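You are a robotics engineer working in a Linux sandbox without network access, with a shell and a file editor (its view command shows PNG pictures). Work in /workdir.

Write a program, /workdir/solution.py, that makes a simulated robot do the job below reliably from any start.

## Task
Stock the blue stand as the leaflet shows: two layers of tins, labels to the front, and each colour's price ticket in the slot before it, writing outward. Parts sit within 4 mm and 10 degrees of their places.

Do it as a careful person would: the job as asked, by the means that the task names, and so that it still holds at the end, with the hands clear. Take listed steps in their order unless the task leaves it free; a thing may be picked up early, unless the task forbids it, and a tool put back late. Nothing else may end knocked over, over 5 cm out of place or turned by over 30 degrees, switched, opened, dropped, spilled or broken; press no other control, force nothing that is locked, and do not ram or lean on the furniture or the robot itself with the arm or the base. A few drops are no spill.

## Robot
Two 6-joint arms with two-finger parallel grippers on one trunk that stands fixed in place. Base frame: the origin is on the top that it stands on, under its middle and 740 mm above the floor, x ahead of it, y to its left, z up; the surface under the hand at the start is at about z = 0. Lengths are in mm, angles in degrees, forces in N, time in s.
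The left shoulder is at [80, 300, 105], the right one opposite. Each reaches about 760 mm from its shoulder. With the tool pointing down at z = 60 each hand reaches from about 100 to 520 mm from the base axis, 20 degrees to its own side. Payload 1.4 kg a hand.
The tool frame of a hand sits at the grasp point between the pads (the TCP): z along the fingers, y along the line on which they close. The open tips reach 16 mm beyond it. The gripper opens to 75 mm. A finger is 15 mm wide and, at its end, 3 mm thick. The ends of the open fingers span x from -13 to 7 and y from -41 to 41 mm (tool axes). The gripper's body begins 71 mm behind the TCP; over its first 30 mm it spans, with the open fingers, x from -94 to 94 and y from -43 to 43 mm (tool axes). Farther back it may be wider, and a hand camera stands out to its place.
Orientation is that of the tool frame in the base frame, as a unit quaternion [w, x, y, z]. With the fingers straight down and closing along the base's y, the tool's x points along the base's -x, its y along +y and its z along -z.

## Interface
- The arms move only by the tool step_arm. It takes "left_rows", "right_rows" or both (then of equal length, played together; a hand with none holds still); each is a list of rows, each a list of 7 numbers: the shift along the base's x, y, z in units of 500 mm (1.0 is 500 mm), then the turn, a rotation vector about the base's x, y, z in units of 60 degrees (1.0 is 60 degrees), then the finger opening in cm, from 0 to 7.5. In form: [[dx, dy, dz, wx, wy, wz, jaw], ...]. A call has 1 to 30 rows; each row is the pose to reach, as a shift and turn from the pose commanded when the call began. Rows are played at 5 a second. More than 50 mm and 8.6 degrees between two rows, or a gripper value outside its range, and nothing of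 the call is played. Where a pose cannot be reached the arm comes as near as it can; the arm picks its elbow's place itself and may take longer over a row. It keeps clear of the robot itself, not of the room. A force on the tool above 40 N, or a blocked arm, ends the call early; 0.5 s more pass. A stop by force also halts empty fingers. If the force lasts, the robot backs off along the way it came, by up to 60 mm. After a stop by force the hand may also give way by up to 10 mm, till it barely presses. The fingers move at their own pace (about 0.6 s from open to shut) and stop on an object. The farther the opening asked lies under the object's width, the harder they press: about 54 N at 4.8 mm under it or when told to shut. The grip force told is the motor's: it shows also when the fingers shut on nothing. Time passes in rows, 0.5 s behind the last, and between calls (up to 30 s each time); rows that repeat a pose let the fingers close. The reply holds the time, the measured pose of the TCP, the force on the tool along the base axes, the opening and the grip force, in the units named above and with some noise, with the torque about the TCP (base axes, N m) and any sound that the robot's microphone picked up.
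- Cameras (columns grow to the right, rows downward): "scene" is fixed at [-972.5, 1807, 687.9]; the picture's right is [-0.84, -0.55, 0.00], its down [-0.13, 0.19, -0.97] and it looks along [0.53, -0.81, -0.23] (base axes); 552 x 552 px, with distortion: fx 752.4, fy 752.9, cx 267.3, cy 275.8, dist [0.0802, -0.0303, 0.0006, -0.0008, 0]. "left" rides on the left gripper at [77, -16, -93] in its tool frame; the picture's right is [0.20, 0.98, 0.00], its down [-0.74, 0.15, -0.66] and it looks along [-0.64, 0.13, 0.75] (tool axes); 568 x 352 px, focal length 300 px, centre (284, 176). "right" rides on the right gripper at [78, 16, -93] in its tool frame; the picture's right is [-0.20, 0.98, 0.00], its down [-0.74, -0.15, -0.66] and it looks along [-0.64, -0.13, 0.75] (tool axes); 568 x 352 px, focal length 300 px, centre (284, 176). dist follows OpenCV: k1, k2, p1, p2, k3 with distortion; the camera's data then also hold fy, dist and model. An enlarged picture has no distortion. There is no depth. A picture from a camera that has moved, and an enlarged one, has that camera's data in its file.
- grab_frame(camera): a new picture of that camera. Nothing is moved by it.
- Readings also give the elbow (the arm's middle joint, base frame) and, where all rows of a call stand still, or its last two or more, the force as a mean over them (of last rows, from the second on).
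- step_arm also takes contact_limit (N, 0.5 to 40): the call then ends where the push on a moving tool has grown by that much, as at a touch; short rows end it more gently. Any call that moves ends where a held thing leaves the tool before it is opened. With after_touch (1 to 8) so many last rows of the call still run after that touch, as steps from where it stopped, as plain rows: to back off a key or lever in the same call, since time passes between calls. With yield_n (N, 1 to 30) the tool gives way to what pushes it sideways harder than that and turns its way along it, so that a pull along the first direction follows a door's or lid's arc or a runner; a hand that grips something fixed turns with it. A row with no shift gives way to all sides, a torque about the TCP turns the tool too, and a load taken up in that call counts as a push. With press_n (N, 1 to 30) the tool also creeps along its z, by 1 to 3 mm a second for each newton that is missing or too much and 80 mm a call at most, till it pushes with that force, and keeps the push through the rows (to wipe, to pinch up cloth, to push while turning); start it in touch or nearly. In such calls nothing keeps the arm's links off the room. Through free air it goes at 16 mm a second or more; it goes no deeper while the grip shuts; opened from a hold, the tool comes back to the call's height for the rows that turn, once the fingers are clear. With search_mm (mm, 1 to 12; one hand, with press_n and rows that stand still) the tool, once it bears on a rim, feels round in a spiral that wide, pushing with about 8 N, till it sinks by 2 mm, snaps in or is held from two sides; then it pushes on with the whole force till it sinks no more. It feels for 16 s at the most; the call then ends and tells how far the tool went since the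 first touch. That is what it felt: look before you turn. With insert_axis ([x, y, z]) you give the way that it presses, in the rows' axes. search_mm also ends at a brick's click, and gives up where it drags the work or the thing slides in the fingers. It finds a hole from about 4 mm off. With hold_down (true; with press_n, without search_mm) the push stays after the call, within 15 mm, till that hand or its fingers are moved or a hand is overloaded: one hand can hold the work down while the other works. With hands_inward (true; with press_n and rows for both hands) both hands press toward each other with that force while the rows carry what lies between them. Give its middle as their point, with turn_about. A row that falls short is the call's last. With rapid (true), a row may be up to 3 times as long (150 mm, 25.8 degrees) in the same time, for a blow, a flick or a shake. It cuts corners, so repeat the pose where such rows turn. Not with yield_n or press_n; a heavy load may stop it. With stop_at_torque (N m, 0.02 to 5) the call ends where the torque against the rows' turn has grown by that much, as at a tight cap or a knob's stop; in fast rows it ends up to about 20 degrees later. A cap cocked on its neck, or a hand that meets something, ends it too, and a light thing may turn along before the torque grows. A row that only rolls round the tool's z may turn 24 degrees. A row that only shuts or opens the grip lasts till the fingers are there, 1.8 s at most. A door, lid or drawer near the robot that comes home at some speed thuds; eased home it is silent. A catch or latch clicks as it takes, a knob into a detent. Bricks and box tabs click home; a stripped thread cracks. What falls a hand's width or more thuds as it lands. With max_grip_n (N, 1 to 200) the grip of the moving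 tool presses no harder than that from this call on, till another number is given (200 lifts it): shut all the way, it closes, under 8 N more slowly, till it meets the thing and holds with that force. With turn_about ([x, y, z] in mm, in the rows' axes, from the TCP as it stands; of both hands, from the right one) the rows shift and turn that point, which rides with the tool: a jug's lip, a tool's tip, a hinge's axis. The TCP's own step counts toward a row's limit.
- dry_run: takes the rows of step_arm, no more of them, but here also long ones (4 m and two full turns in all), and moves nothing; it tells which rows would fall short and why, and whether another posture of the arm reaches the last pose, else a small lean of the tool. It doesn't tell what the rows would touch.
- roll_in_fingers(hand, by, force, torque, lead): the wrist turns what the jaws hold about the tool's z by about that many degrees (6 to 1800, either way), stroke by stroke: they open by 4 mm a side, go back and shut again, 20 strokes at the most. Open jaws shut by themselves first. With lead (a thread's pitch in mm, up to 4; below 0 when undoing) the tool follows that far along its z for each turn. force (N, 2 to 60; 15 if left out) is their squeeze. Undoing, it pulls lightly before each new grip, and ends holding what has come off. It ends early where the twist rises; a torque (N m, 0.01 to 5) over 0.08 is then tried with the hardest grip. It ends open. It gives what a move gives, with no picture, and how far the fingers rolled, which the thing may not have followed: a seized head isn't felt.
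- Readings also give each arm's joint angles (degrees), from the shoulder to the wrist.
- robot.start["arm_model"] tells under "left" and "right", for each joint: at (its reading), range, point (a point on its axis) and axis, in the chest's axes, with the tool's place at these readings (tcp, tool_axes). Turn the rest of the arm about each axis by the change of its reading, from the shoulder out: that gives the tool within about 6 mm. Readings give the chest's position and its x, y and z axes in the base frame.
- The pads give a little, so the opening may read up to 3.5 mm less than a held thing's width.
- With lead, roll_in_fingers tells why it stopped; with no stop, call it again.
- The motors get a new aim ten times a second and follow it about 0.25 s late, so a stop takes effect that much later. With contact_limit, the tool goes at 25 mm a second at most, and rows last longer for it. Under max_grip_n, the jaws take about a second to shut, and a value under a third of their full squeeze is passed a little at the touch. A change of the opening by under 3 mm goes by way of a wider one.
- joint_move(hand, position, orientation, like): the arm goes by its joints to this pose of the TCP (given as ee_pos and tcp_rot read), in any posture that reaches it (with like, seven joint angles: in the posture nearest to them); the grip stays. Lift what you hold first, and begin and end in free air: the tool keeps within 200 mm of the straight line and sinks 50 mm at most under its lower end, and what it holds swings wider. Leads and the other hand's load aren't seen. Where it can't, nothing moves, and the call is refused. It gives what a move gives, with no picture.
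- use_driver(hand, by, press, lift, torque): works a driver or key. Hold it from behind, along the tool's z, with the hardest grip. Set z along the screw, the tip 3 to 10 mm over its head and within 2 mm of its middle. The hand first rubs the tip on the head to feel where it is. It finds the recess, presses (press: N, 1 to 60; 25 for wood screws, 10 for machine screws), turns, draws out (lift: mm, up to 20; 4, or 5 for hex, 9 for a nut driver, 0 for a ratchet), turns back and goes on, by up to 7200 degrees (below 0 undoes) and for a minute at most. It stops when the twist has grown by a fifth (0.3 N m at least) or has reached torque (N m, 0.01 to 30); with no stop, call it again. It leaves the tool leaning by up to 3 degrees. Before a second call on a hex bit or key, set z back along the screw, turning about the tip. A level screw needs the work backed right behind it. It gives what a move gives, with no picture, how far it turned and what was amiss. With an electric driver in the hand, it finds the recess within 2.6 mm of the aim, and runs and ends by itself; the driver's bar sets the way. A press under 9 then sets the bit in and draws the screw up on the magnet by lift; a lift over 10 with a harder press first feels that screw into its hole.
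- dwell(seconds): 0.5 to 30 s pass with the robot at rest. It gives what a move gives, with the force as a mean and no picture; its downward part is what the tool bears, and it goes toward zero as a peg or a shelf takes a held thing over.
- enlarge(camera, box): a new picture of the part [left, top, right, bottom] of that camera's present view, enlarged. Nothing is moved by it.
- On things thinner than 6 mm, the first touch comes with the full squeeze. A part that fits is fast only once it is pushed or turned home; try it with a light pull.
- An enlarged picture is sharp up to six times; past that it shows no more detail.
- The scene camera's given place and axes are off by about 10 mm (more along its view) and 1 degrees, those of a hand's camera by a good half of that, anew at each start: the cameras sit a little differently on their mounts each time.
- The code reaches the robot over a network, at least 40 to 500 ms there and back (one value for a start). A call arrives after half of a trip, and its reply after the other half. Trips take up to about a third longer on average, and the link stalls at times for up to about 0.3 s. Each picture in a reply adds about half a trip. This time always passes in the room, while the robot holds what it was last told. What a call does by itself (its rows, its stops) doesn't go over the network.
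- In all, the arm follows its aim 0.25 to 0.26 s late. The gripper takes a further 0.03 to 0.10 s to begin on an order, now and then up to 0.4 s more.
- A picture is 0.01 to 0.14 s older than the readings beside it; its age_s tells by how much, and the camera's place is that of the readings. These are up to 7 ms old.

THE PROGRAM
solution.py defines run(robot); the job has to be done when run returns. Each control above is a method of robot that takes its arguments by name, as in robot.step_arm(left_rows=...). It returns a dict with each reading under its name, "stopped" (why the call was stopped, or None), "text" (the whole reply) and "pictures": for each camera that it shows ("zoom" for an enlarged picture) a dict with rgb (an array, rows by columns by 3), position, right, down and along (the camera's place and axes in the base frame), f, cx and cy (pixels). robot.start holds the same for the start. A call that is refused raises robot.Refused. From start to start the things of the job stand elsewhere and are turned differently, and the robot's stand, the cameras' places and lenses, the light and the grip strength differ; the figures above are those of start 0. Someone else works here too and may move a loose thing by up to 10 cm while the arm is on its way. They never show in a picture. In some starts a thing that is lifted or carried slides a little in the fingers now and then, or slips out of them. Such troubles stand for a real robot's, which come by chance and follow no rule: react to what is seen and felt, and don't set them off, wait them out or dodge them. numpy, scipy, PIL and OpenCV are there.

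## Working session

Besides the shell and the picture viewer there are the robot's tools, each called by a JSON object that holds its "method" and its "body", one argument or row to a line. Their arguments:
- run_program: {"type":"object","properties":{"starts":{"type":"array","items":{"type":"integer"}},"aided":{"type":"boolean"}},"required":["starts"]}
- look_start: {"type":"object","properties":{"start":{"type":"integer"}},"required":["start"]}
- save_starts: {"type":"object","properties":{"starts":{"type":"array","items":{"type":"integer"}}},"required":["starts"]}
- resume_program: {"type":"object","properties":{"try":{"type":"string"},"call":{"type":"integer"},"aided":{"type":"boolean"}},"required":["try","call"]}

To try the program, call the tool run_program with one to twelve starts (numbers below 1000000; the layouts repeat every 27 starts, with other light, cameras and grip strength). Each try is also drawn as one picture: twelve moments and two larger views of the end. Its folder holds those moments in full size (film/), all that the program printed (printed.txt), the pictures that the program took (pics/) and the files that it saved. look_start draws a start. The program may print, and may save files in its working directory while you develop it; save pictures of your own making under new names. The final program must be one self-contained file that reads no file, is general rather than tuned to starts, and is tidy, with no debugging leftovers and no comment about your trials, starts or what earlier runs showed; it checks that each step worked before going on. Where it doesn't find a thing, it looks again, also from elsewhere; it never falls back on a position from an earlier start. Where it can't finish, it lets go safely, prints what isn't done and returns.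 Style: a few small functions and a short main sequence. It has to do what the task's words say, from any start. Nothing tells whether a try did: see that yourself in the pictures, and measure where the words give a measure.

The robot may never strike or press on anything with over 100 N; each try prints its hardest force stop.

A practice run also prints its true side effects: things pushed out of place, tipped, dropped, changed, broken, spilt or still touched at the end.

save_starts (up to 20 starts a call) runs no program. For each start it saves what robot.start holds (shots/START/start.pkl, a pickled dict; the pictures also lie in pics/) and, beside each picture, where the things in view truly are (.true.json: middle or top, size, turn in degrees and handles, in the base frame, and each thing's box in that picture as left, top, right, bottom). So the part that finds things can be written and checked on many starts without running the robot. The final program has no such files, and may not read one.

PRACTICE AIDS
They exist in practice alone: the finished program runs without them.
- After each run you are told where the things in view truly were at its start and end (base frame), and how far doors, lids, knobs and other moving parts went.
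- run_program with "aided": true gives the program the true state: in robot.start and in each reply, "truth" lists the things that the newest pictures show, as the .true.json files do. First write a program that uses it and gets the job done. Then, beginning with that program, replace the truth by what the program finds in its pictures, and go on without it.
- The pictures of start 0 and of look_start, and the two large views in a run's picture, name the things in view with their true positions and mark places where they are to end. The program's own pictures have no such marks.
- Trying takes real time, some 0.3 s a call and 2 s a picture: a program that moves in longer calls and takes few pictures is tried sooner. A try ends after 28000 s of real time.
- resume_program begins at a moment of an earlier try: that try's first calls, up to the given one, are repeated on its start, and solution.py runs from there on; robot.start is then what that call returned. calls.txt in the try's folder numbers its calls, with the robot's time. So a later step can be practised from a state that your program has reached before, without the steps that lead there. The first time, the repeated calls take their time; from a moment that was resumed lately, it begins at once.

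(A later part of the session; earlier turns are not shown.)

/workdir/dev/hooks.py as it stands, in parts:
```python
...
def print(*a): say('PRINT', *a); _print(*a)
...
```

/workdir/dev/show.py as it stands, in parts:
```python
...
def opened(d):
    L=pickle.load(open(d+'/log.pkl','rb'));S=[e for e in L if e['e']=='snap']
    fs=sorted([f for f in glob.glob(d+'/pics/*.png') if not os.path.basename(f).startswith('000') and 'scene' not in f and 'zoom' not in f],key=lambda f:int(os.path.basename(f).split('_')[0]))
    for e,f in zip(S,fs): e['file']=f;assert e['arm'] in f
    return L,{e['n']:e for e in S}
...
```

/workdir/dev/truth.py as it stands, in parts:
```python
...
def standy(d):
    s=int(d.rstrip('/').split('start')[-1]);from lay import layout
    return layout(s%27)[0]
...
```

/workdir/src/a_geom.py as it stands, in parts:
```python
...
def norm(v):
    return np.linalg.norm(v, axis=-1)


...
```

```bash
cd /workdir; for d in runs/020_*; do echo "== $d"; grep -E "DROP|PRINT|STOP|search|forget|DOUBT|Error|cpu|MISS" $d/say.txt | grep -v " 0 views" | cut -c1-150 | head -30; done | head -150
```

```text
== runs/020_start189
 204  69 search Ticket 6 views [[0, 0, 1, 2], [1, 1, 1, 1]] []
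 299  97 search Tin 11 views [[4, 4, 4, 4], [1, 1, 1, 1]] []
 837 363 STOP stopped in row 10 (right hand): the held thing left the tool; the commanded pose is now the measured one
 837 363 PRINT take: it slipped out of the fingers
 839 364    forget orange tin at y -365, z 47 30
 848 368 search Tin 1 views [[4, 4, 4, 4], [1, 1, 1, 1]] []
1305 613 DROP orange ticket at y -166, z 135 (-97.5 -166.4 135.1 y-0.1 t4.9)
1308 615 PRINT leave: it slipped out of the fingers
1310 617    forget orange ticket at y 82, z 29 30
1467 672 search Ticket 20 views [[4, 4, 4, 4], [1, 1, 1, 1]] []
1467 672 PRINT stopped: practice ends
1472 673 PRINT not done: orange ticket at y -166, z 30
1472 673 cpu 188
== runs/020_start191
 169  58 search Tin 4 views [[4, 4, 4, 4], [1, 1, 1, 1]] []
 885 409    left at (-0.1 194.0 149.1 y-11.4 t0.4) (159, 0.71) MISS 
1398 665 cpu 162
== runs/020_start192
 216  71 search Tin 8 views [[4, 4, 4, 4], [1, 1, 1, 1]] []
 394 155    left at (2.2 -195.8 60.6 y0.6 t0.2) (203, 0.84) MISS 
 493 201 DROP orange tin at y 364, z 126 (-39.6 364.2 126.1 y18.8 t2.6)
 495 203 PRINT take: it slipped out of the fingers
 497 204    forget orange tin at y 364, z 47 30
 697 295 DROP yellow tin at y -18, z 214 (-14.8 -18.2 214.7 y-18.9 t8.0)
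 699 297 PRINT leave: it slipped out of the fingers
 700 298    forget yellow tin at y 326, z 47 30
 766 316 search Tin 3 views [[4, 4, 4, 4], [1, 1, 1, 1]] ['(-109.2 -23.1 27.5 y-0.2 t89.9)']
1203 531    forget yellow tin at y -451, z 49 30
1210 534 search Tin 1 views [[4, 4, 4, 4], [1, 1, 1, 1]] []
1328 589 PRINT take: the grip missed
1346 597    forget red ticket at y 138, z 28 100
1355 602 search Ticket 2 views [[4, 4, 4, 4], [1, 1, 1, 1]] []
1399 626    forget yellow ticket at y -144, z 28 100
1404 629 search Ticket 1 views [[4, 4, 4, 4], [1, 1, 1, 1]] []
1452 654 PRINT take: the grip missed
1474 663 PRINT take: the grip missed
1494 671 PRINT take: the grip missed
1506 679 PRINT take: the grip missed
1525 686 PRINT take: the grip missed
1535 692 PRINT take: the grip missed
1557 701 PRINT take: the grip missed
1568 708 PRINT take: the grip missed
1588 716 PRINT take: the grip missed
1610 725    forget orange ticket at y 43, z 28 100
1662 744 search Ticket 7 views [[4, 4, 4, 4], [1, 1, 1, 1]] []
1720 773    forget green ticket at y -51, z 28 100
1741 781 search Ticket 3 views [[4, 4, 4, 4], [1, 1, 1, 1]] []
1759 790 DROP green ticket at y -41, z 134 (-143.7 -41.0 134.6 y-16.5 t1.6)
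== runs/020_start194
 228  68 search Ticket 6 views [[1, 2, 3, 1], [1, 1, 1, 1]] []
 350 100 search Tin 12 views [[4, 4, 4, 4], [1, 1, 1, 1]] []
 696 249 DROP orange tin at y 357, z 153 (-68.3 357.2 153.5 y12.2 t14.5)
 699 251 PRINT leave: it slipped out of the fingers
 701 252    forget orange tin at y 364, z 47 30
 731 262 search Tin 1 views [[4, 4, 4, 4], [1, 1, 1, 1]] ['(-13.2 364.9 33.4 y-70.0 t89.1)']
 988 365 DROP yellow tin at y 19, z 173 (2.0 19.1 173.9 y1.9 t5.0)
 992 367 PRINT leave: it slipped out of the fingers
 993 368    forget yellow tin at y 314, z 47 30
1041 381 search Tin 2 views [[4, 4, 4, 4], [1, 1, 1, 1]] ['(-13.2 364.9 33.4 y-70.0 t89.1)', '(-117.6 -10.4 27.3 y164.6 t89.9)']
1511 567    forget orange tin at y 368, z 47 30
1550 578 search Tin 4 views [[4, 4, 4, 4], [1, 1, 1, 1]] ['(-117.6 -10.4 27.3 y164.6 t89.9)']
1887 707    forget yellow tin at y -454, z 46 30
1904 713 search Tin 2 views [[4, 4, 4, 4], [1, 1, 1, 1]] []
2187 828 DROP green ticket at y 13, z 147 (-105.7 13.2 147.7 y-11.5 t2.0)
2190 830 PRINT leave: it slipped out of the fingers
2192 831    forget green ticket at y -56, z 29 30
2284 857 search Ticket 7 views [[4, 4, 4, 4], [1, 1, 1, 1]] []
2284 857 PRINT stopped: practice ends
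2292 858 PRINT not done: green ticket at y 166, z 30
2292 858 cpu 292
== runs/020_start195
 238  78 search Ticket 11 views [[2, 4, 4, 4], [1, 1, 1, 1]] []
 290  95 search Tin 8 views [[4, 4, 4, 4], [1, 1, 1, 1]] []
 402 147 DROP orange tin at y 378, z 130 (-115.2 378.3 130.4 y17.3 t1.0)
 405 149 PRINT take: it slipped out of the fingers
 406 150    forget orange tin at y 382, z 47 30
 431 158 search Tin 1 views [[4, 4, 4, 4], [1, 1, 1, 1]] []
 538 204 DROP yellow tin at y 442, z 192 (62.7 442.1 192.3 y-7.3 t11.0)
 541 206 PRINT leave: it slipped out of the fingers
 542 207    forget yellow tin at y 470, z 47 30
 601 225 search Tin 6 views [[4, 4, 4, 4], [1, 1, 1, 1]] ['(129.6 490.9 28.3 y-83.3 t89.3)']
 694 265    left at (-2.7 195.7 61.2 y2.3 t0.2) (173, 0.85) MISS 
1218 498 DROP red tin at y -276, z 210 (-77.6 -276.4 210.8 y-23.3 t19.4)
1221 500 PRINT leave: it slipped out of the fingers
1222 501    forget red tin at y -289, z 47 30
1242 509 search Tin 1 views [[4, 4, 4, 4], [1, 1, 1, 1]] ['(129.6 490.9 28.3 y-83.3 t89.3)', '(-118.8 -387.9 33.1 y-13.3 t90.7)']
1453 573    forget red tin at y 341, z 47 30
1469 579 search Tin 2 views [[4, 4, 4, 4], [1, 1, 1, 1]] ['(129.6 490.9 28.3 y-83.3 t89.3)']
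1527 598 DOUBT ALL [('yellow tin at y 490, z 28', '(129.6 490.9 28.3 y-83.3 t89.3)')]
1527 598    forget red ticket at y 119, z 28 30
1527 598    forget green ticket at y -79, z 27 30
1527 598    forget orange ticket at y 18, z 28 30
1527 598    forget yellow ticket at y -178, z 27 30
1527 598    forget yellow tin at y 490, z 28 30
1612 616 search Ticket 6 views [[4, 4, 3, 4], [1, 1, 1, 1]] []
1746 651 search Tin 12 views [[4, 4, 4, 4], [1, 1, 1, 1]] ['(129.8 493.5 29.0 y-82.5 t89.8)']
1746 651 DOUBT ALL [('yellow tin at y 493, z 28', '(129.8 493.5 29.0 y-82.5 t89.8)')]
1746 651    forget orange ticket at y 19, z 28 30
1746 651    forget red ticket at y 120, z 28 30
1746 651    forget yellow ticket at y -178, z 28 30
1746 651    forget green ticket at y -79, z 28 30
== runs/020_start198
 158  50 search Ticket 1 views [[2, 4, 3, 1], [1, 1, 1, 1]] []
 216  66 search Tin 7 views [[4, 4, 4, 4], [1, 1, 1, 1]] []
 389 138 DROP orange tin at y 62, z 173 (1.3 62.3 173.1 y59.0 t1.9)
 392 140 PRINT leave: it slipped out of the fingers
 394 141    forget orange tin at y 138, z 61 30
 408 146 search Tin 2 views [[4, 4, 4, 4], [1, 1, 1, 1]] ['(3.7 140.0 45.5 y13.5 t90.0)']
 527 193    forget orange tin at y 139, z 60 30
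 539 197 search Tin 1 views [[4, 4, 4, 4], [1, 1, 1, 1]] []
 739 284    left at (2.1 192.5 60.5 y-1.3 t0.4) (177, 0.86) MISS 
1646 670 DROP red ticket at y 112, z 124 (-122.2 112.4 124.3 y-0.2 t0.2)
1649 672 PRINT take: it slipped out of the fingers
1650 673    forget red ticket at y 111, z 29 30
1690 685 search Ticket 1 views [[4, 4, 4, 4], [1, 1, 1, 1]] []
1690 685 PRINT stopped: practice ends
1697 686 PRINT not done: red ticket at y 55, z 30
1697 686 cpu 186
== runs/020_start200
 149  54 search Ticket 2 views [[0, 3, 0, 2], [1, 1, 1, 1]] []
 285  93 search Tin 16 views [[4, 4, 4, 4], [1, 1, 1, 1]] []
 697 290 DROP red tin at y -71, z 202 (43.0 -71.1 202.1 y-6.9 t14.1)
 699 292 PRINT leave: it slipped out of the fingers
 700 293    forget red tin at y -329, z 47 30
 785 318 search Tin 6 views [[4, 4, 4, 4], [1, 1, 1, 1]] ['(28.1 22.8 104.7 y32.5 t115.0)']
 817 328 PRINT leave: something is in the way
 830 335 PRINT leave: something is in the way
 841 341 PRINT leave: something is in the way
 866 354 DOUBT ALL [('red tin at y 22, z 104', '(28.1 22.8 104.7 y32.5 t115.0)')]
 866 354    forget green ticket at y 1, z 28 30
 866 354    forget orange ticket at y 99, z 28 30
 866 354    forget orange tin at y -371, z 47 30
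 866 354    forget orange tin at y -287, z 46 30
 866 354    forget red tin at y -288, z 47 30
 866 354    forget yellow ticket at y -96, z 28 30
 866 354    forget red tin at y 300, z 48 30
 866 354    forget red ticket at y 196, z 28 30
 866 354    forget yellow tin at y -454, z 49 30
 866 354    forget red tin at y 429, z 48 30
 866 354    forget green tin at y 390, z 45 30
 866 354    forget yellow tin at y 306, z 47 30
 866 354    forget green tin at y 469, z 47 30
 866 354    forget red tin at y 22, z 104 30
 893 365 search Ticket 4 views [[2, 0, 2, 2], [1, 1, 1, 1]] []
1005 396 search Tin 11 views [[4, 4, 4, 4], [1, 1, 1, 1]] ['(8.6 89.6 48.7 y-95.9 t90.8)']
1005 396 DOUBT ALL [('red tin at y 89, z 48', '(8.6 89.6 48.7 y-95.9 t90.8)')]
1005 396    forget green ticket at y 1, z 28 30
1005 396    forget orange ticket at y 100, z 28 30
1005 396    forget red ticket at y 197, z 28 30
```

```bash
cd /workdir; for s in 200 202 204 207 210 214; do d=runs/020_start$s; echo "== $d"; grep -E "DROP|PRINT|STOP|search|DOUBT|Error|cpu|MISS|forget.*100" $d/say.txt | grep -v -E " 0 views|not done|PRINT.*slipped" | cut -c1-170 | head -22; done
```

```text
== runs/020_start200
 149  54 search Ticket 2 views [[0, 3, 0, 2], [1, 1, 1, 1]] []
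 285  93 search Tin 16 views [[4, 4, 4, 4], [1, 1, 1, 1]] []
 697 290 DROP red tin at y -71, z 202 (43.0 -71.1 202.1 y-6.9 t14.1)
 785 318 search Tin 6 views [[4, 4, 4, 4], [1, 1, 1, 1]] ['(28.1 22.8 104.7 y32.5 t115.0)']
 817 328 PRINT leave: something is in the way
 830 335 PRINT leave: something is in the way
 841 341 PRINT leave: something is in the way
 866 354 DOUBT ALL [('red tin at y 22, z 104', '(28.1 22.8 104.7 y32.5 t115.0)')]
 893 365 search Ticket 4 views [[2, 0, 2, 2], [1, 1, 1, 1]] []
1005 396 search Tin 11 views [[4, 4, 4, 4], [1, 1, 1, 1]] ['(8.6 89.6 48.7 y-95.9 t90.8)']
1005 396 DOUBT ALL [('red tin at y 89, z 48', '(8.6 89.6 48.7 y-95.9 t90.8)')]
1005 396    forget orange ticket at y 100, z 28 30
1048 402 search Ticket 2 views [[2, 0, 2, 2], [1, 1, 1, 1]] []
1132 425 search Tin 8 views [[4, 4, 4, 4], [1, 1, 1, 1]] ['(9.3 89.8 46.9 y-93.4 t91.4)']
1132 425 DOUBT ALL [('red tin at y 89, z 46', '(9.3 89.8 46.9 y-93.4 t91.4)')]
1173 431 search Ticket 3 views [[2, 0, 2, 4], [1, 1, 1, 1]] []
1278 458 search Tin 11 views [[4, 4, 4, 4], [1, 1, 1, 1]] ['(8.3 89.7 49.0 y-97.7 t89.8)']
1278 458 DOUBT ALL [('red tin at y 89, z 48', '(8.3 89.7 49.0 y-97.7 t89.8)')]
1278 458    forget orange ticket at y 100, z 28 30
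1305 460 search Ticket 1 views [[2, 0, 2, 2], [1, 1, 1, 1]] []
1422 494 search Tin 12 views [[4, 4, 4, 4], [1, 1, 1, 1]] ['(6.6 88.5 51.3 y-101.8 t87.4)']
1422 494 DOUBT ALL [('red tin at y 88, z 51', '(6.6 88.5 51.3 y-101.8 t87.4)')]
== runs/020_start202
 153  54 search Ticket 2 views [[0, 3, 1, 1], [1, 1, 1, 1]] []
 225  73 search Tin 6 views [[4, 4, 4, 4], [1, 1, 1, 1]] []
 290 101 DROP orange tin at y 85, z 127 (-22.1 85.1 127.9 y10.1 t0.7)
 316 111 search Tin 2 views [[4, 4, 4, 4], [1, 1, 1, 1]] ['(13.7 150.6 42.0 y26.5 t87.4)']
 384 138 PRINT take: something is in the way
 426 148    forget orange tin at y -1, z 43 100
 471 162 search Tin 5 views [[4, 4, 4, 4], [1, 1, 1, 1]] ['(12.0 94.7 45.0 y-2.5 t90.1)']
 829 275 DOUBT ALL [('orange tin at y 99, z 44', '(16.7 99.5 44.9 y-177.9 t90.3)')]
 880 283 search Ticket 3 views [[1, 1, 2, 0], [1, 1, 1, 1]] []
 988 314 search Tin 11 views [[4, 4, 4, 4], [1, 1, 1, 1]] ['(16.9 99.7 43.6 y171.2 t88.7)']
 988 314 DOUBT ALL [('orange tin at y 99, z 43', '(16.9 99.7 43.6 y171.2 t88.7)')]
1027 318 search Ticket 2 views [[1, 2, 2, 1], [1, 1, 1, 1]] []
1096 337 search Tin 7 views [[4, 4, 4, 4], [1, 1, 1, 1]] ['(16.8 99.2 43.7 y173.3 t89.0)']
1096 337 DOUBT ALL [('orange tin at y 99, z 43', '(16.8 99.2 43.7 y173.3 t89.0)')]
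1140 343 search Ticket 3 views [[1, 1, 2, 0], [1, 1, 1, 1]] []
1301 390 search Tin 18 views [[4, 4, 4, 4], [1, 1, 1, 1]] ['(16.8 99.2 44.3 y177.8 t89.7)']
1301 390 DOUBT ALL [('orange tin at y 99, z 44', '(16.8 99.2 44.3 y177.8 t89.7)')]
1348 395 search Ticket 2 views [[1, 2, 2, 0], [1, 1, 1, 1]] []
1426 418 search Tin 9 views [[4, 4, 4, 4], [1, 1, 1, 1]] ['(17.1 99.8 42.9 y172.2 t88.8)']
1426 418 PRINT stopped: the orange tin at y -194, z 61 cannot be placed
1434 419 cpu 466
== runs/020_start204
 154  53 search Ticket 2 views [[0, 1, 1, 2], [1, 1, 1, 1]] []
 203  66 search Tin 5 views [[4, 4, 4, 4], [1, 1, 1, 1]] []
 493 189 STOP stopped in row 10 (right hand): the held thing left the tool; the commanded pose is now the measured one
 510 197 search Tin 1 views [[4, 4, 4, 4], [1, 1, 1, 1]] []
1360 587 DROP red ticket at y 177, z 135 (-101.4 177.6 135.3 y-3.3 t0.9)
1585 656 search Ticket 24 views [[4, 4, 4, 4], [1, 0, 1, 1]] []
1585 656 PRINT stopped: practice ends
1593 657 cpu 186
== runs/020_start207
 150  53 search Ticket 1 views [[1, 1, 2, 1], [1, 1, 1, 1]] []
 230  75 search Tin 8 views [[4, 4, 4, 4], [1, 1, 1, 1]] []
 942 429 DROP green tin at y 354, z 151 (165.0 354.6 151.2 y51.0 t0.2)
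 964 438 search Tin 2 views [[4, 4, 4, 4], [1, 1, 1, 1]] []
1131 526 DROP green tin at y 83, z 175 (-73.8 83.2 175.4 y-89.7 t2.4)
1211 552 search Tin 3 views [[4, 4, 4, 4], [1, 1, 1, 1]] ['(-95.0 374.1 27.5 y-105.9 t90.5)']
1304 597 search Tin 1 views [[4, 4, 4, 4], [1, 1, 1, 1]] []
1560 729 DROP red ticket at y 44, z 140 (-101.8 44.9 140.1 y-1.1 t7.9)
1652 759 search Ticket 5 views [[4, 4, 4, 4], [1, 1, 1, 1]] []
1652 759 PRINT stopped: practice ends
1659 760 cpu 197
== runs/020_start210
 187  63 search Ticket 4 views [[1, 3, 2, 3], [1, 1, 1, 1]] []
 255  84 search Tin 9 views [[4, 4, 4, 4], [1, 1, 1, 1]] []
 700 305    left at (-2.5 29.6 60.8 y2.3 t0.2) (118, 0.77) MISS 
 712 310 DROP red tin at y 29, z 129 (-22.7 29.2 129.4 y2.7 t0.8)
1476 700 DROP orange ticket at y 67, z 123 (-106.4 67.5 123.9 y-2.5 t0.5)
1702 777 search Ticket 24 views [[4, 4, 4, 4], [1, 0, 1, 1]] []
1702 777 PRINT stopped: practice ends
1710 779 cpu 209
== runs/020_start214
 161  56 search Ticket 3 views [[0, 3, 2, 1], [1, 1, 1, 1]] []
 250  81 search Tin 9 views [[4, 4, 4, 4], [1, 1, 1, 1]] []
 280  91 DROP green tin at y -441, z 161 (84.9 -441.0 161.9 y-20.9 t5.0)
 936 393 DROP red tin at y 278, z 155 (-87.9 278.9 155.4 y53.0 t1.4)
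 965 406 search Tin 3 views [[4, 4, 4, 4], [1, 1, 1, 1]] []
1369 601 DROP green ticket at y 166, z 74 (-77.3 166.4 74.2 y-0.2 t5.0)
1448 633 search Ticket 9 views [[4, 4, 4, 4], [1, 1, 1, 1]] []
1448 633 PRINT stopped: practice ends
1454 634 cpu 179
```

```bash
cd /workdir; export OMP_NUM_THREADS=1 PYTHONPATH=$PYTHONPATH:dev; cat > /tmp/q.py <<'E'
from truth import *
for d in sorted(glob.glob('runs/020*')):
    L,S=opened(d);sy=standy(d);seen=[]
    for n,e in S.items():
        for a in e['truth'] or []:
            c=np.array(a['centre'])-[310,sy,0]
            if 'ticket' in a['name'] and (c[2]<28 or 33<c[2]<50 and e['held'] is None or a.get('tilt',0)>12 and e['held'] is None) and not any(norm(c-p)<2 for p in seen):
                seen.append(c);print(d[-3:],n,c,a['yaw']+90,a.get('tilt'),a.get('foot_top_z'))
E
python3 /tmp/q.py
```

```text
192 795 [-144.  -41.   23.] -17.0 0 [0.0, 46.0]
194 833 [-105.   13.   23.] -12.0 0 [0.0, 46.0]
198 676 [-123.  114.   23.] 1.0 0 [0.0, 46.0]
204 592 [-101.  177.   23.] -3.0 0 [0.0, 46.0]
207 736 [-114.   43.   12.] -4.0 61 [0.0, 25.0]
214 607 [-103.  167.   22.] 0.0 95 [18.0, 25.0]
```

```bash
cd /workdir; ls; wc -l src/*.py; cat src/a_geom.py src/b_vision.py
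```

```text
dev
old
pics
runs
shots
solution.py
src
start0
  100 src/a_geom.py
  243 src/b_vision.py
  353 src/c_things.py
  215 src/d_arm.py
  142 src/e_plan.py
  422 src/f_job.py
 1475 total
"""Stock the blue stand: two layers of tins, labels to the front, then the four price tickets."""
from contextlib import suppress

import cv2
import numpy as np
from scipy.ndimage import gaussian_filter1d, maximum_filter
from scipy.signal import fftconvolve
from scipy.spatial import ConvexHull
from scipy.spatial.transform import Rotation

DEG, FAR = np.pi / 180, 2000
RNG = np.random.default_rng(0)


# ---------------------------------------------------------------- poses (4 x 4 matrices, also stacked)

def pose(rotation, position):
    T = np.zeros(np.broadcast_shapes(np.shape(rotation)[:-2], np.shape(position)[:-1]) + (4, 4))
    T[..., :3, :3], T[..., :3, 3], T[..., 3, 3] = rotation, position, 1
    return T


def shift(x=0, y=0, z=0):
    return pose(np.eye(3), np.stack(np.broadcast_arrays(x, y, z), -1))


def turn(axis, angle):
    i, j = (axis + 1) % 3, (axis + 2) % 3
    T = np.tile(np.eye(4), np.shape(angle) + (1, 1))
    T[..., i, i] = T[..., j, j] = np.cos(angle)
    T[..., j, i] = np.sin(angle)
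    T[..., i, j] = -T[..., j, i]
    return T


def inv(T):
    back = np.swapaxes(T[..., :3, :3], -1, -2)
    return pose(back, -(back @ T[..., :3, 3:])[..., 0])


def apply(T, points):
    return np.asarray(points) @ np.swapaxes(T[..., :3, :3], -1, -2) + T[..., None, :3, 3]


def from_vector(v):
    """Pose from a shift and a rotation vector."""
    v = np.array(v, float)
    return pose(Rotation.from_rotvec(v[..., 3:].reshape(-1, 3)).as_matrix().reshape(v.shape[:-1] + (3, 3)), v[..., :3])


def to_vector(T):
    rotation = Rotation.from_matrix(T[..., :3, :3].reshape(-1, 3, 3)).as_rotvec()
    return np.concatenate([T[..., :3, 3], rotation.reshape(T.shape[:-2] + (3,))], -1)


def norm(v):
    return np.linalg.norm(v, axis=-1)


def grid(*axes):
    return np.stack(np.meshgrid(*axes, indexing='ij'), -1).reshape(-1, len(axes)).astype(float)


# ---------------------------------------------------------------- kinematics

UPPER, FORE, WRIST, TCP = 264.0, 252.2, 74.0, shift(44, 0, 166.3)
CHAIN = [(shift(), 2), (shift(20), 1), (shift(z=UPPER), 1), (shift(z=FORE), 1), (shift(z=WRIST), 0), (shift(), 2)]
LIMITS = np.array([[-140, -80, 20, -74, -75, -118], [140, 110, 155, 101.7, 75, 118]]) * DEG


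def links(base, q):
    """The frames of the six joints and, last, of the tool."""
    frames = [base]
    for i, (offset, axis) in enumerate(CHAIN):
        frames.append(frames[-1] @ offset @ turn(axis, q[..., i]))
    return frames[1:] + [frames[-1] @ TCP]


def joints(base, T):
    """Joint angles for a tool pose; out of reach, the elbow is straight."""
    T = inv(base) @ T @ inv(TCP)
    swing = np.arctan2(T[..., 1, 3], T[..., 0, 3])
    T = turn(2, -swing) @ T
    pitch = np.arctan2(T[..., 0, 2], T[..., 2, 2]) % (2 * np.pi)
    out, up = T[..., 0, 3] - 20 - WRIST * np.sin(pitch), T[..., 2, 3] - WRIST * np.cos(pitch)
    elbow = np.arccos(np.clip((out ** 2 + up ** 2 - UPPER ** 2 - FORE ** 2) / (2 * UPPER * FORE), -1, 1))
    shoulder = np.arctan2(out, up) - np.arctan2(FORE * np.sin(elbow), UPPER + FORE * np.cos(elbow))
    return np.stack([swing, shoulder, elbow, pitch - shoulder - elbow, -np.arcsin(np.clip(T[..., 1, 2], -1, 1)),
                     np.arctan2(T[..., 1, 0], T[..., 1, 1])], -1)


def margin(q):
    """Degrees left to the nearest joint limit, or to where the wrist gets too near the base's axis."""
    out = 20 + np.sin(np.cumsum(q[..., 1:4], -1)) @ [UPPER, FORE, WRIST]
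    return np.minimum(np.minimum(q - LIMITS[0], LIMITS[1] - q).min(-1) / DEG, (out - 40) / 5)


def grip(azimuth, tilt):
    """Fingers down, closing level; the camera looks toward azimuth and the fingers lean that way by tilt."""
    return turn(2, azimuth) @ turn(1, np.pi - tilt)


# ---------------------------------------------------------------- solids (convex, as rows of planes)

def box(low, high):
    return grid(*zip(low, high))


def prism(profile, *ys):
    """The corners at both ends of a profile in x and z."""
    return np.array([[(x, y, z) for x, z in profile] for y in ys], float)


def hull(points):
    return np.unique(ConvexHull(np.reshape(points, (-1, 3))).equations.round(7), axis=0)


def block(low, high):
    return hull(box(low, high))


def placed(T, solids):
    return [solid @ inv(T) for solid in solids]


def distance(solids, points):
    """From each point to the nearest solid; a little short near corners."""
    flat = np.c_[points.reshape(-1, 3), np.ones(points.size // 3)].astype(np.float32)
    solids = [s.astype(np.float32) for s in solids]
    parts = [np.min([(s @ part.T).max(0) for s in solids], 0) for part in np.array_split(flat, len(flat) // 8000 + 1)]
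    return np.concatenate(parts).reshape(points.shape[:-1])


def first_hit(solids, rays):
    """How far rays from the origin get, in multiples of their length."""
    nearest = np.full(rays.size // 3, np.inf)
    for s in solids:
        slope = s[:, :3] @ rays.reshape(-1, 3).T + 1e-12
        t = -s[:, 3:] / slope
        enter, leave = np.where(slope < 0, t, 0).max(0), np.where(slope > 0, t, np.inf).min(0)
        nearest = np.where(enter < leave, np.minimum(enter, nearest), nearest)
    return nearest.reshape(rays.shape[:-1])


def segment(a, b, step):
    """Points along a line and the direction at each, as rows of six."""
    n = int(norm(b - a) / step) + (norm(b - a) > 2)
    return np.array([np.r_[a + (b - a) * (k + .5) / n, (b - a) / norm(b - a)] for k in range(n)]).reshape(-1, 6)


def outline(corners, step):
    return np.vstack([segment(a, b, step) for a, b in zip(corners, np.roll(corners, -1, 0))])


def wires(ends, step):
    """All edges of a prism."""
    return np.vstack([outline(end, step) for end in ends] + [segment(a, b, 1.3 * step) for a, b in zip(*ends)])


def tinted(edges, colour):
    """Edges with the colour weights of the step expected across them (zeros: any step)."""
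    return np.c_[edges, np.broadcast_to(colour, (len(edges), 3))]


# ---------------------------------------------------------------- fitting models to pictures

def camera_pose(data):
    return pose(Rotation.from_matrix(np.transpose([data['right'], data['down'], data['along']])).as_matrix(), data['position'])


class Picture:
    """A hand camera's picture, white-balanced on the grey hand. M always is a model's pose in this camera's frame."""

    def __init__(self, data, camera, hand):
        rgb, self.camera, self.hand = np.array(data['rgb'], np.float32), camera, hand
        self.f, self.centre, self.size = data['f'], np.array([data['cx'], data['cy']]) - .5, np.array(rgb.shape[1::-1])
        spots = grid(*(np.arange(4, n, 8) for n in self.size))
        rgb /= np.median(sample(rgb, spots[np.isfinite(first_hit(hand, self.rays(spots)))]), 0) + 3
        self.rgb = rgb * 170 / np.percentile(rgb[::4, ::4].mean(-1), 90)

    def pixels(self, points):
        return points[..., :2] / np.maximum(points[..., 2:], 1) * self.f + self.centre

    def rays(self, pixels):
        return np.concatenate([(pixels - self.centre) / self.f, np.ones_like(pixels[..., :1])], -1)

    def inside(self, pixels, rim=2):
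        return ((pixels >= rim) & (pixels <= self.size - 1 - rim)).all(-1)

    def across(self, M, edges):
        """Where a model's edge points show, and the unit normals there."""
        at = self.pixels(apply(M, edges[:, :3]))
        along = self.pixels(apply(M, edges[:, :3] + .5 * edges[:, 3:6])) - at
        return at, along[:, ::-1] * [1, -1] / (norm(along)[:, None] + 1e-9)

    def unhidden(self, points, solids, rim=0):
        """Which points (camera frame) show, with that many pixels to spare."""
        at = self.pixels(points)
        shown = self.inside(at) & (points[..., 2] > 20)
        around = at[shown] + rim * np.array([[[1, 0]], [[-1, 0]], [[0, 1]], [[0, -1]]])[:4 if rim else 1]
        shown[shown] = (first_hit(solids, self.rays(around)) > points[shown][:, 2]).all(0)
        return shown


def sample(image, pixels):
    flat = pixels.reshape(-1, pixels.shape[-2], 2).astype(np.float32)
    values = cv2.remap(image, flat, None, cv2.INTER_LINEAR, borderMode=cv2.BORDER_REPLICATE)
    return values.reshape(pixels.shape[:-1] + image.shape[2:])


def spread(*deviations):
    """Covariance of a pose from its deviations: three in mm, three in degrees."""
    return np.diag((np.array(deviations) * np.repeat([1, DEG], 3)) ** 2)


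def blur_for(picture, M, covariance, points):
    """By how many pixels the points in view may be off."""
    probes = apply(M @ from_vector(RNG.multivariate_normal(np.zeros(6), covariance, 30)), points)
    seen = picture.inside(picture.pixels(probes.mean(0))) & (probes[..., 2].min(0) > 20)
    return np.median(norm(picture.pixels(probes).std(0))[seen]) if seen.any() else 0


def search(score, covariance, blurs, count):
    """Cross-entropy search, from coarse to fine, for the move with the best score(moves, blur, mean)."""
    mean, scatter, weight = np.zeros(6), covariance, np.linalg.inv(covariance)
    for k, blur in enumerate(blurs):
        moves = RNG.multivariate_normal(mean, scatter, count if k else 5 * count)
        scores = score(moves, blur, mean) - .003 * (moves @ weight * moves).sum(1)
        best = moves[np.argsort(-scores)[:25]]
        mean, scatter = best.mean(0), 1.3 * np.cov(best.T) + .03 * scatter
    return mean


def strength(steps, weights):
    return np.where(weights.any(-1), (steps * weights).sum(-1), .6 * norm(steps))


def seek(picture, M, edges_at, covariance):
    """Bring a model's edges near to the steps in the picture."""
    def score(moves, blur, mean):
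        edges = edges_at(M @ from_vector(mean))[::2]
        if len(edges) < 5:
            return np.zeros(len(moves))
        normal = picture.across(M @ from_vector(mean), edges)[1] * blur
        at, image = picture.pixels(apply(M @ from_vector(moves), edges[:, :3])), cv2.GaussianBlur(picture.rgb, (0, 0), blur)
        return np.tanh(strength(sample(image, at + normal) - sample(image, at - normal), edges[:, 6:]) / 30).mean(-1)
    doubt = blur_for(picture, M, covariance, edges_at(M)[:, :3])
    return M @ from_vector(search(score, covariance, np.geomspace(np.clip(doubt / 2, 1.5, 7), 1.2, 7), 250))


def find_edges(picture, M, edges, reach):
    """Look along each edge's normal for its step."""
    at, normal = picture.across(M, edges)
    steps = np.arange(-reach - 3, reach + 3.1, .5)
    line = at[:, None] + steps[:, None] * normal[:, None]
    colours = sum(sample(picture.rgb, line + k * normal[:, None, ::-1] * [1, -1]) for k in (-.8, 0, .8)) / 3
    height = strength(2 * gaussian_filter1d(colours, 1.4, axis=1, order=1), edges[:, None, 6:])
    peak = (height > np.roll(height, 1, 1)) & (height >= np.roll(height, -1, 1)) & (height > 3)
    peak &= picture.inside(line, 1) & (abs(steps) <= reach)
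    row, k = np.arange(len(at)), (peak * np.minimum(height, 20) * (1 - .5 * abs(steps) / reach)).argmax(1)
    a, b, c = (height[row, k + i] for i in (-1, 0, 1))
    offset = steps[k] + .25 * (a - c) / np.minimum(a - 2 * b + c, -1e-6)
    return peak[row, k], at + normal * offset[:, None], normal


def refine(picture, M, edges_at, prior, covariance, reaches):
    """Fit M to a model's edges. Gives the pose, what the picture tells of it, and which edges fit."""
    weight = np.linalg.inv(covariance)
    for reach in reaches:
        edges = edges_at(M)
        if len(edges) < 10:
            return M, np.zeros((6, 6)), np.zeros(1, bool)
        found, target, normal = find_edges(picture, M, edges, reach)
        for _ in range(3):
            points = apply(M, edges[:, :3])
            error = ((target - picture.pixels(points)) * normal).sum(1)
            push = np.c_[normal, -(normal * points[:, :2]).sum(1) / points[:, 2]] * picture.f / points[:, 2:] @ M[:3, :3]
            J = np.c_[push, np.cross(edges[:, :3], push)]
            trust = found / (1 + (4 * error / reach) ** 2)
            information = J.T * trust @ J
            gradient = J.T @ (trust * error) - weight @ to_vector(inv(prior) @ M)
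            M = M @ from_vector(np.linalg.solve(information + weight, gradient))
    return M, information, found & (abs(error) < .6 + .15 * picture.f / points[:, 2])


def silhouette(picture, M, solids, edges, colour):
    """Those edges that bound the solids in the picture, with the step expected there."""
    at, normal = picture.across(M, edges)
    hits = first_hit(placed(M, solids), picture.rays(at + np.array([1.5, -1.5, .1, -.1])[:, None, None] * normal))
    depth, clear = apply(M, edges[:, :3])[:, 2], np.isinf(hits)
    keep = (clear[0] != clear[1]) & (clear[2] | clear[3]) & (abs(hits[:2].min(0) - depth) < .06 * depth)
    return tinted(edges, np.outer(np.where(clear[0], -1, 1), colour))[keep]


# ---------------------------------------------------------------- the stand: its frame is the world's
# The origin lies on the table under the middle of the row, x points to the back and y to the left.

FLOOR, RAIL_TOP, SLOT_X, WALL_Y, PITCH = 18, 21, -72.5, 224.3, 55.5
SLOT_YS = PITCH * np.array([3, 1, -1, -3])
BLUE, DARK = np.array([-1, 0, 1]), -np.ones(3) / 3
SIDE_WALL = ([(-59.6, 19), (-59.6, 41.2), (20.3, 49.4), (63, 49.4), (63, 19)],
             [(20.3, 49.4), (50.4, 84), (63, 84), (63, 49.4)])
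BLUE_PARTS = [  # the ticket rail, two guide strips, the cap of the back, the side walls
    prism([(-80.8, 0), (-80.8, RAIL_TOP), (-63, RAIL_TOP), (-63, 20)], -240, 240),
    prism([(-37.8, 18.8), (-37.8, 22.4), (-33, 22.4), (-30.8, 19.5)], -WALL_Y, WALL_Y),
    prism([(38.2, 19), (38.2, 22.2), (33, 22.2), (30, 18.2)], -WALL_Y, WALL_Y),
    prism([(61, 85.9), (59.9, 87), (59.9, 97), (60.6, 97.8), (73.5, 97.8), (74.5, 97), (74.5, 86.5)], -239, 239),
] + [prism(profile, s * WALL_Y, s * 239.8) for profile in SIDE_WALL for s in (1, -1)]
BLUE_SOLIDS = [hull(part) for part in BLUE_PARTS]
BLUE_EDGES = np.vstack([wires(part, 6) for part in BLUE_PARTS])
SLOT = np.array([(-2.5, -34.25, 0), (2.5, -34.25, 0), (2.5, 34.25, 0), (-2.5, 34.25, 0)]) + (SLOT_X, 0, RAIL_TOP)
SLOT_EDGES = tinted(np.vstack([segment(SLOT[i - 1], SLOT[i], 2 if i % 2 else 10) + (0, y, 0, 0, 0, 0)
                               for y in SLOT_YS for i in range(4)]), DARK)
DISPLAYS = [hull(prism([(115, 0), (115, 95), (270, 355), (410, 355), (410, 0)], -225, 225)),  # the leaflet's easel,
            block((-180, 528, 0), (FAR, FAR, 150)), block((125, 590, 0), (FAR, FAR, 380))]  # the next stand and its leaflet
STAND_PATCHES = np.vstack(  # points with a weight for being blue
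    [np.c_[grid([x], np.linspace(-215, 215, 15), [z]), [w] * 15] for x, z, w in (
        (-78, 20, 2), (-66, 20, 1), (-50, 18, -2), (-35, 21, 1), (-18, 18, -1), (18, 18, -1), (35, 21, 1),
        (50, 18, -1), (68, 98, 2), (-95, 0, -2))]
    + [np.c_[grid(np.linspace(-55, 15, 6), [y, -y], [z]), [w] * 12] for y, z, w in (
        (234, 44, 4), (200, 18, -2), (265, 30, -2))])


def stand_edges(picture, M, blockers):
    slots = SLOT_EDGES[picture.unhidden(apply(M, SLOT_EDGES[:, :3] + [0, 0, 1]), placed(M, BLUE_SOLIDS[3:]))]
    edges = BLUE_EDGES[picture.inside(picture.pixels(apply(M, BLUE_EDGES[:, :3])))]
    edges = np.vstack([silhouette(picture, M, BLUE_SOLIDS, edges, BLUE), slots])
    return edges[picture.unhidden(apply(M, edges[:, :3]), blockers, 4)]


def fit_stand(picture, covariance, blockers):
    """The stand's pose, from a camera pose that is about as far off as the covariance says."""
    M = prior = inv(picture.camera)
    doubt = blur_for(picture, M, covariance, STAND_PATCHES[:, :3])
    if doubt > 6:
        blueness = picture.rgb @ BLUE / (picture.rgb.sum(-1) + 60)
        blue = np.clip((blueness - np.percentile(blueness, 30) - .09) * 25, 0, 1).astype(np.float32)

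        def score(moves, blur, mean):
            at = picture.pixels(apply(prior @ from_vector(moves), STAND_PATCHES[:, :3]))
            return sample(cv2.GaussianBlur(blue, (0, 0), blur), at) * picture.inside(at) @ STAND_PATCHES[:, 3] / 100
        M = M @ from_vector(search(score, covariance, np.geomspace(min(doubt / 3, 9), 1.2, 10), 800))
    return refine(picture, M, lambda M: stand_edges(picture, M, blockers), prior, covariance, (8, 5, 3, 2, 2))
```

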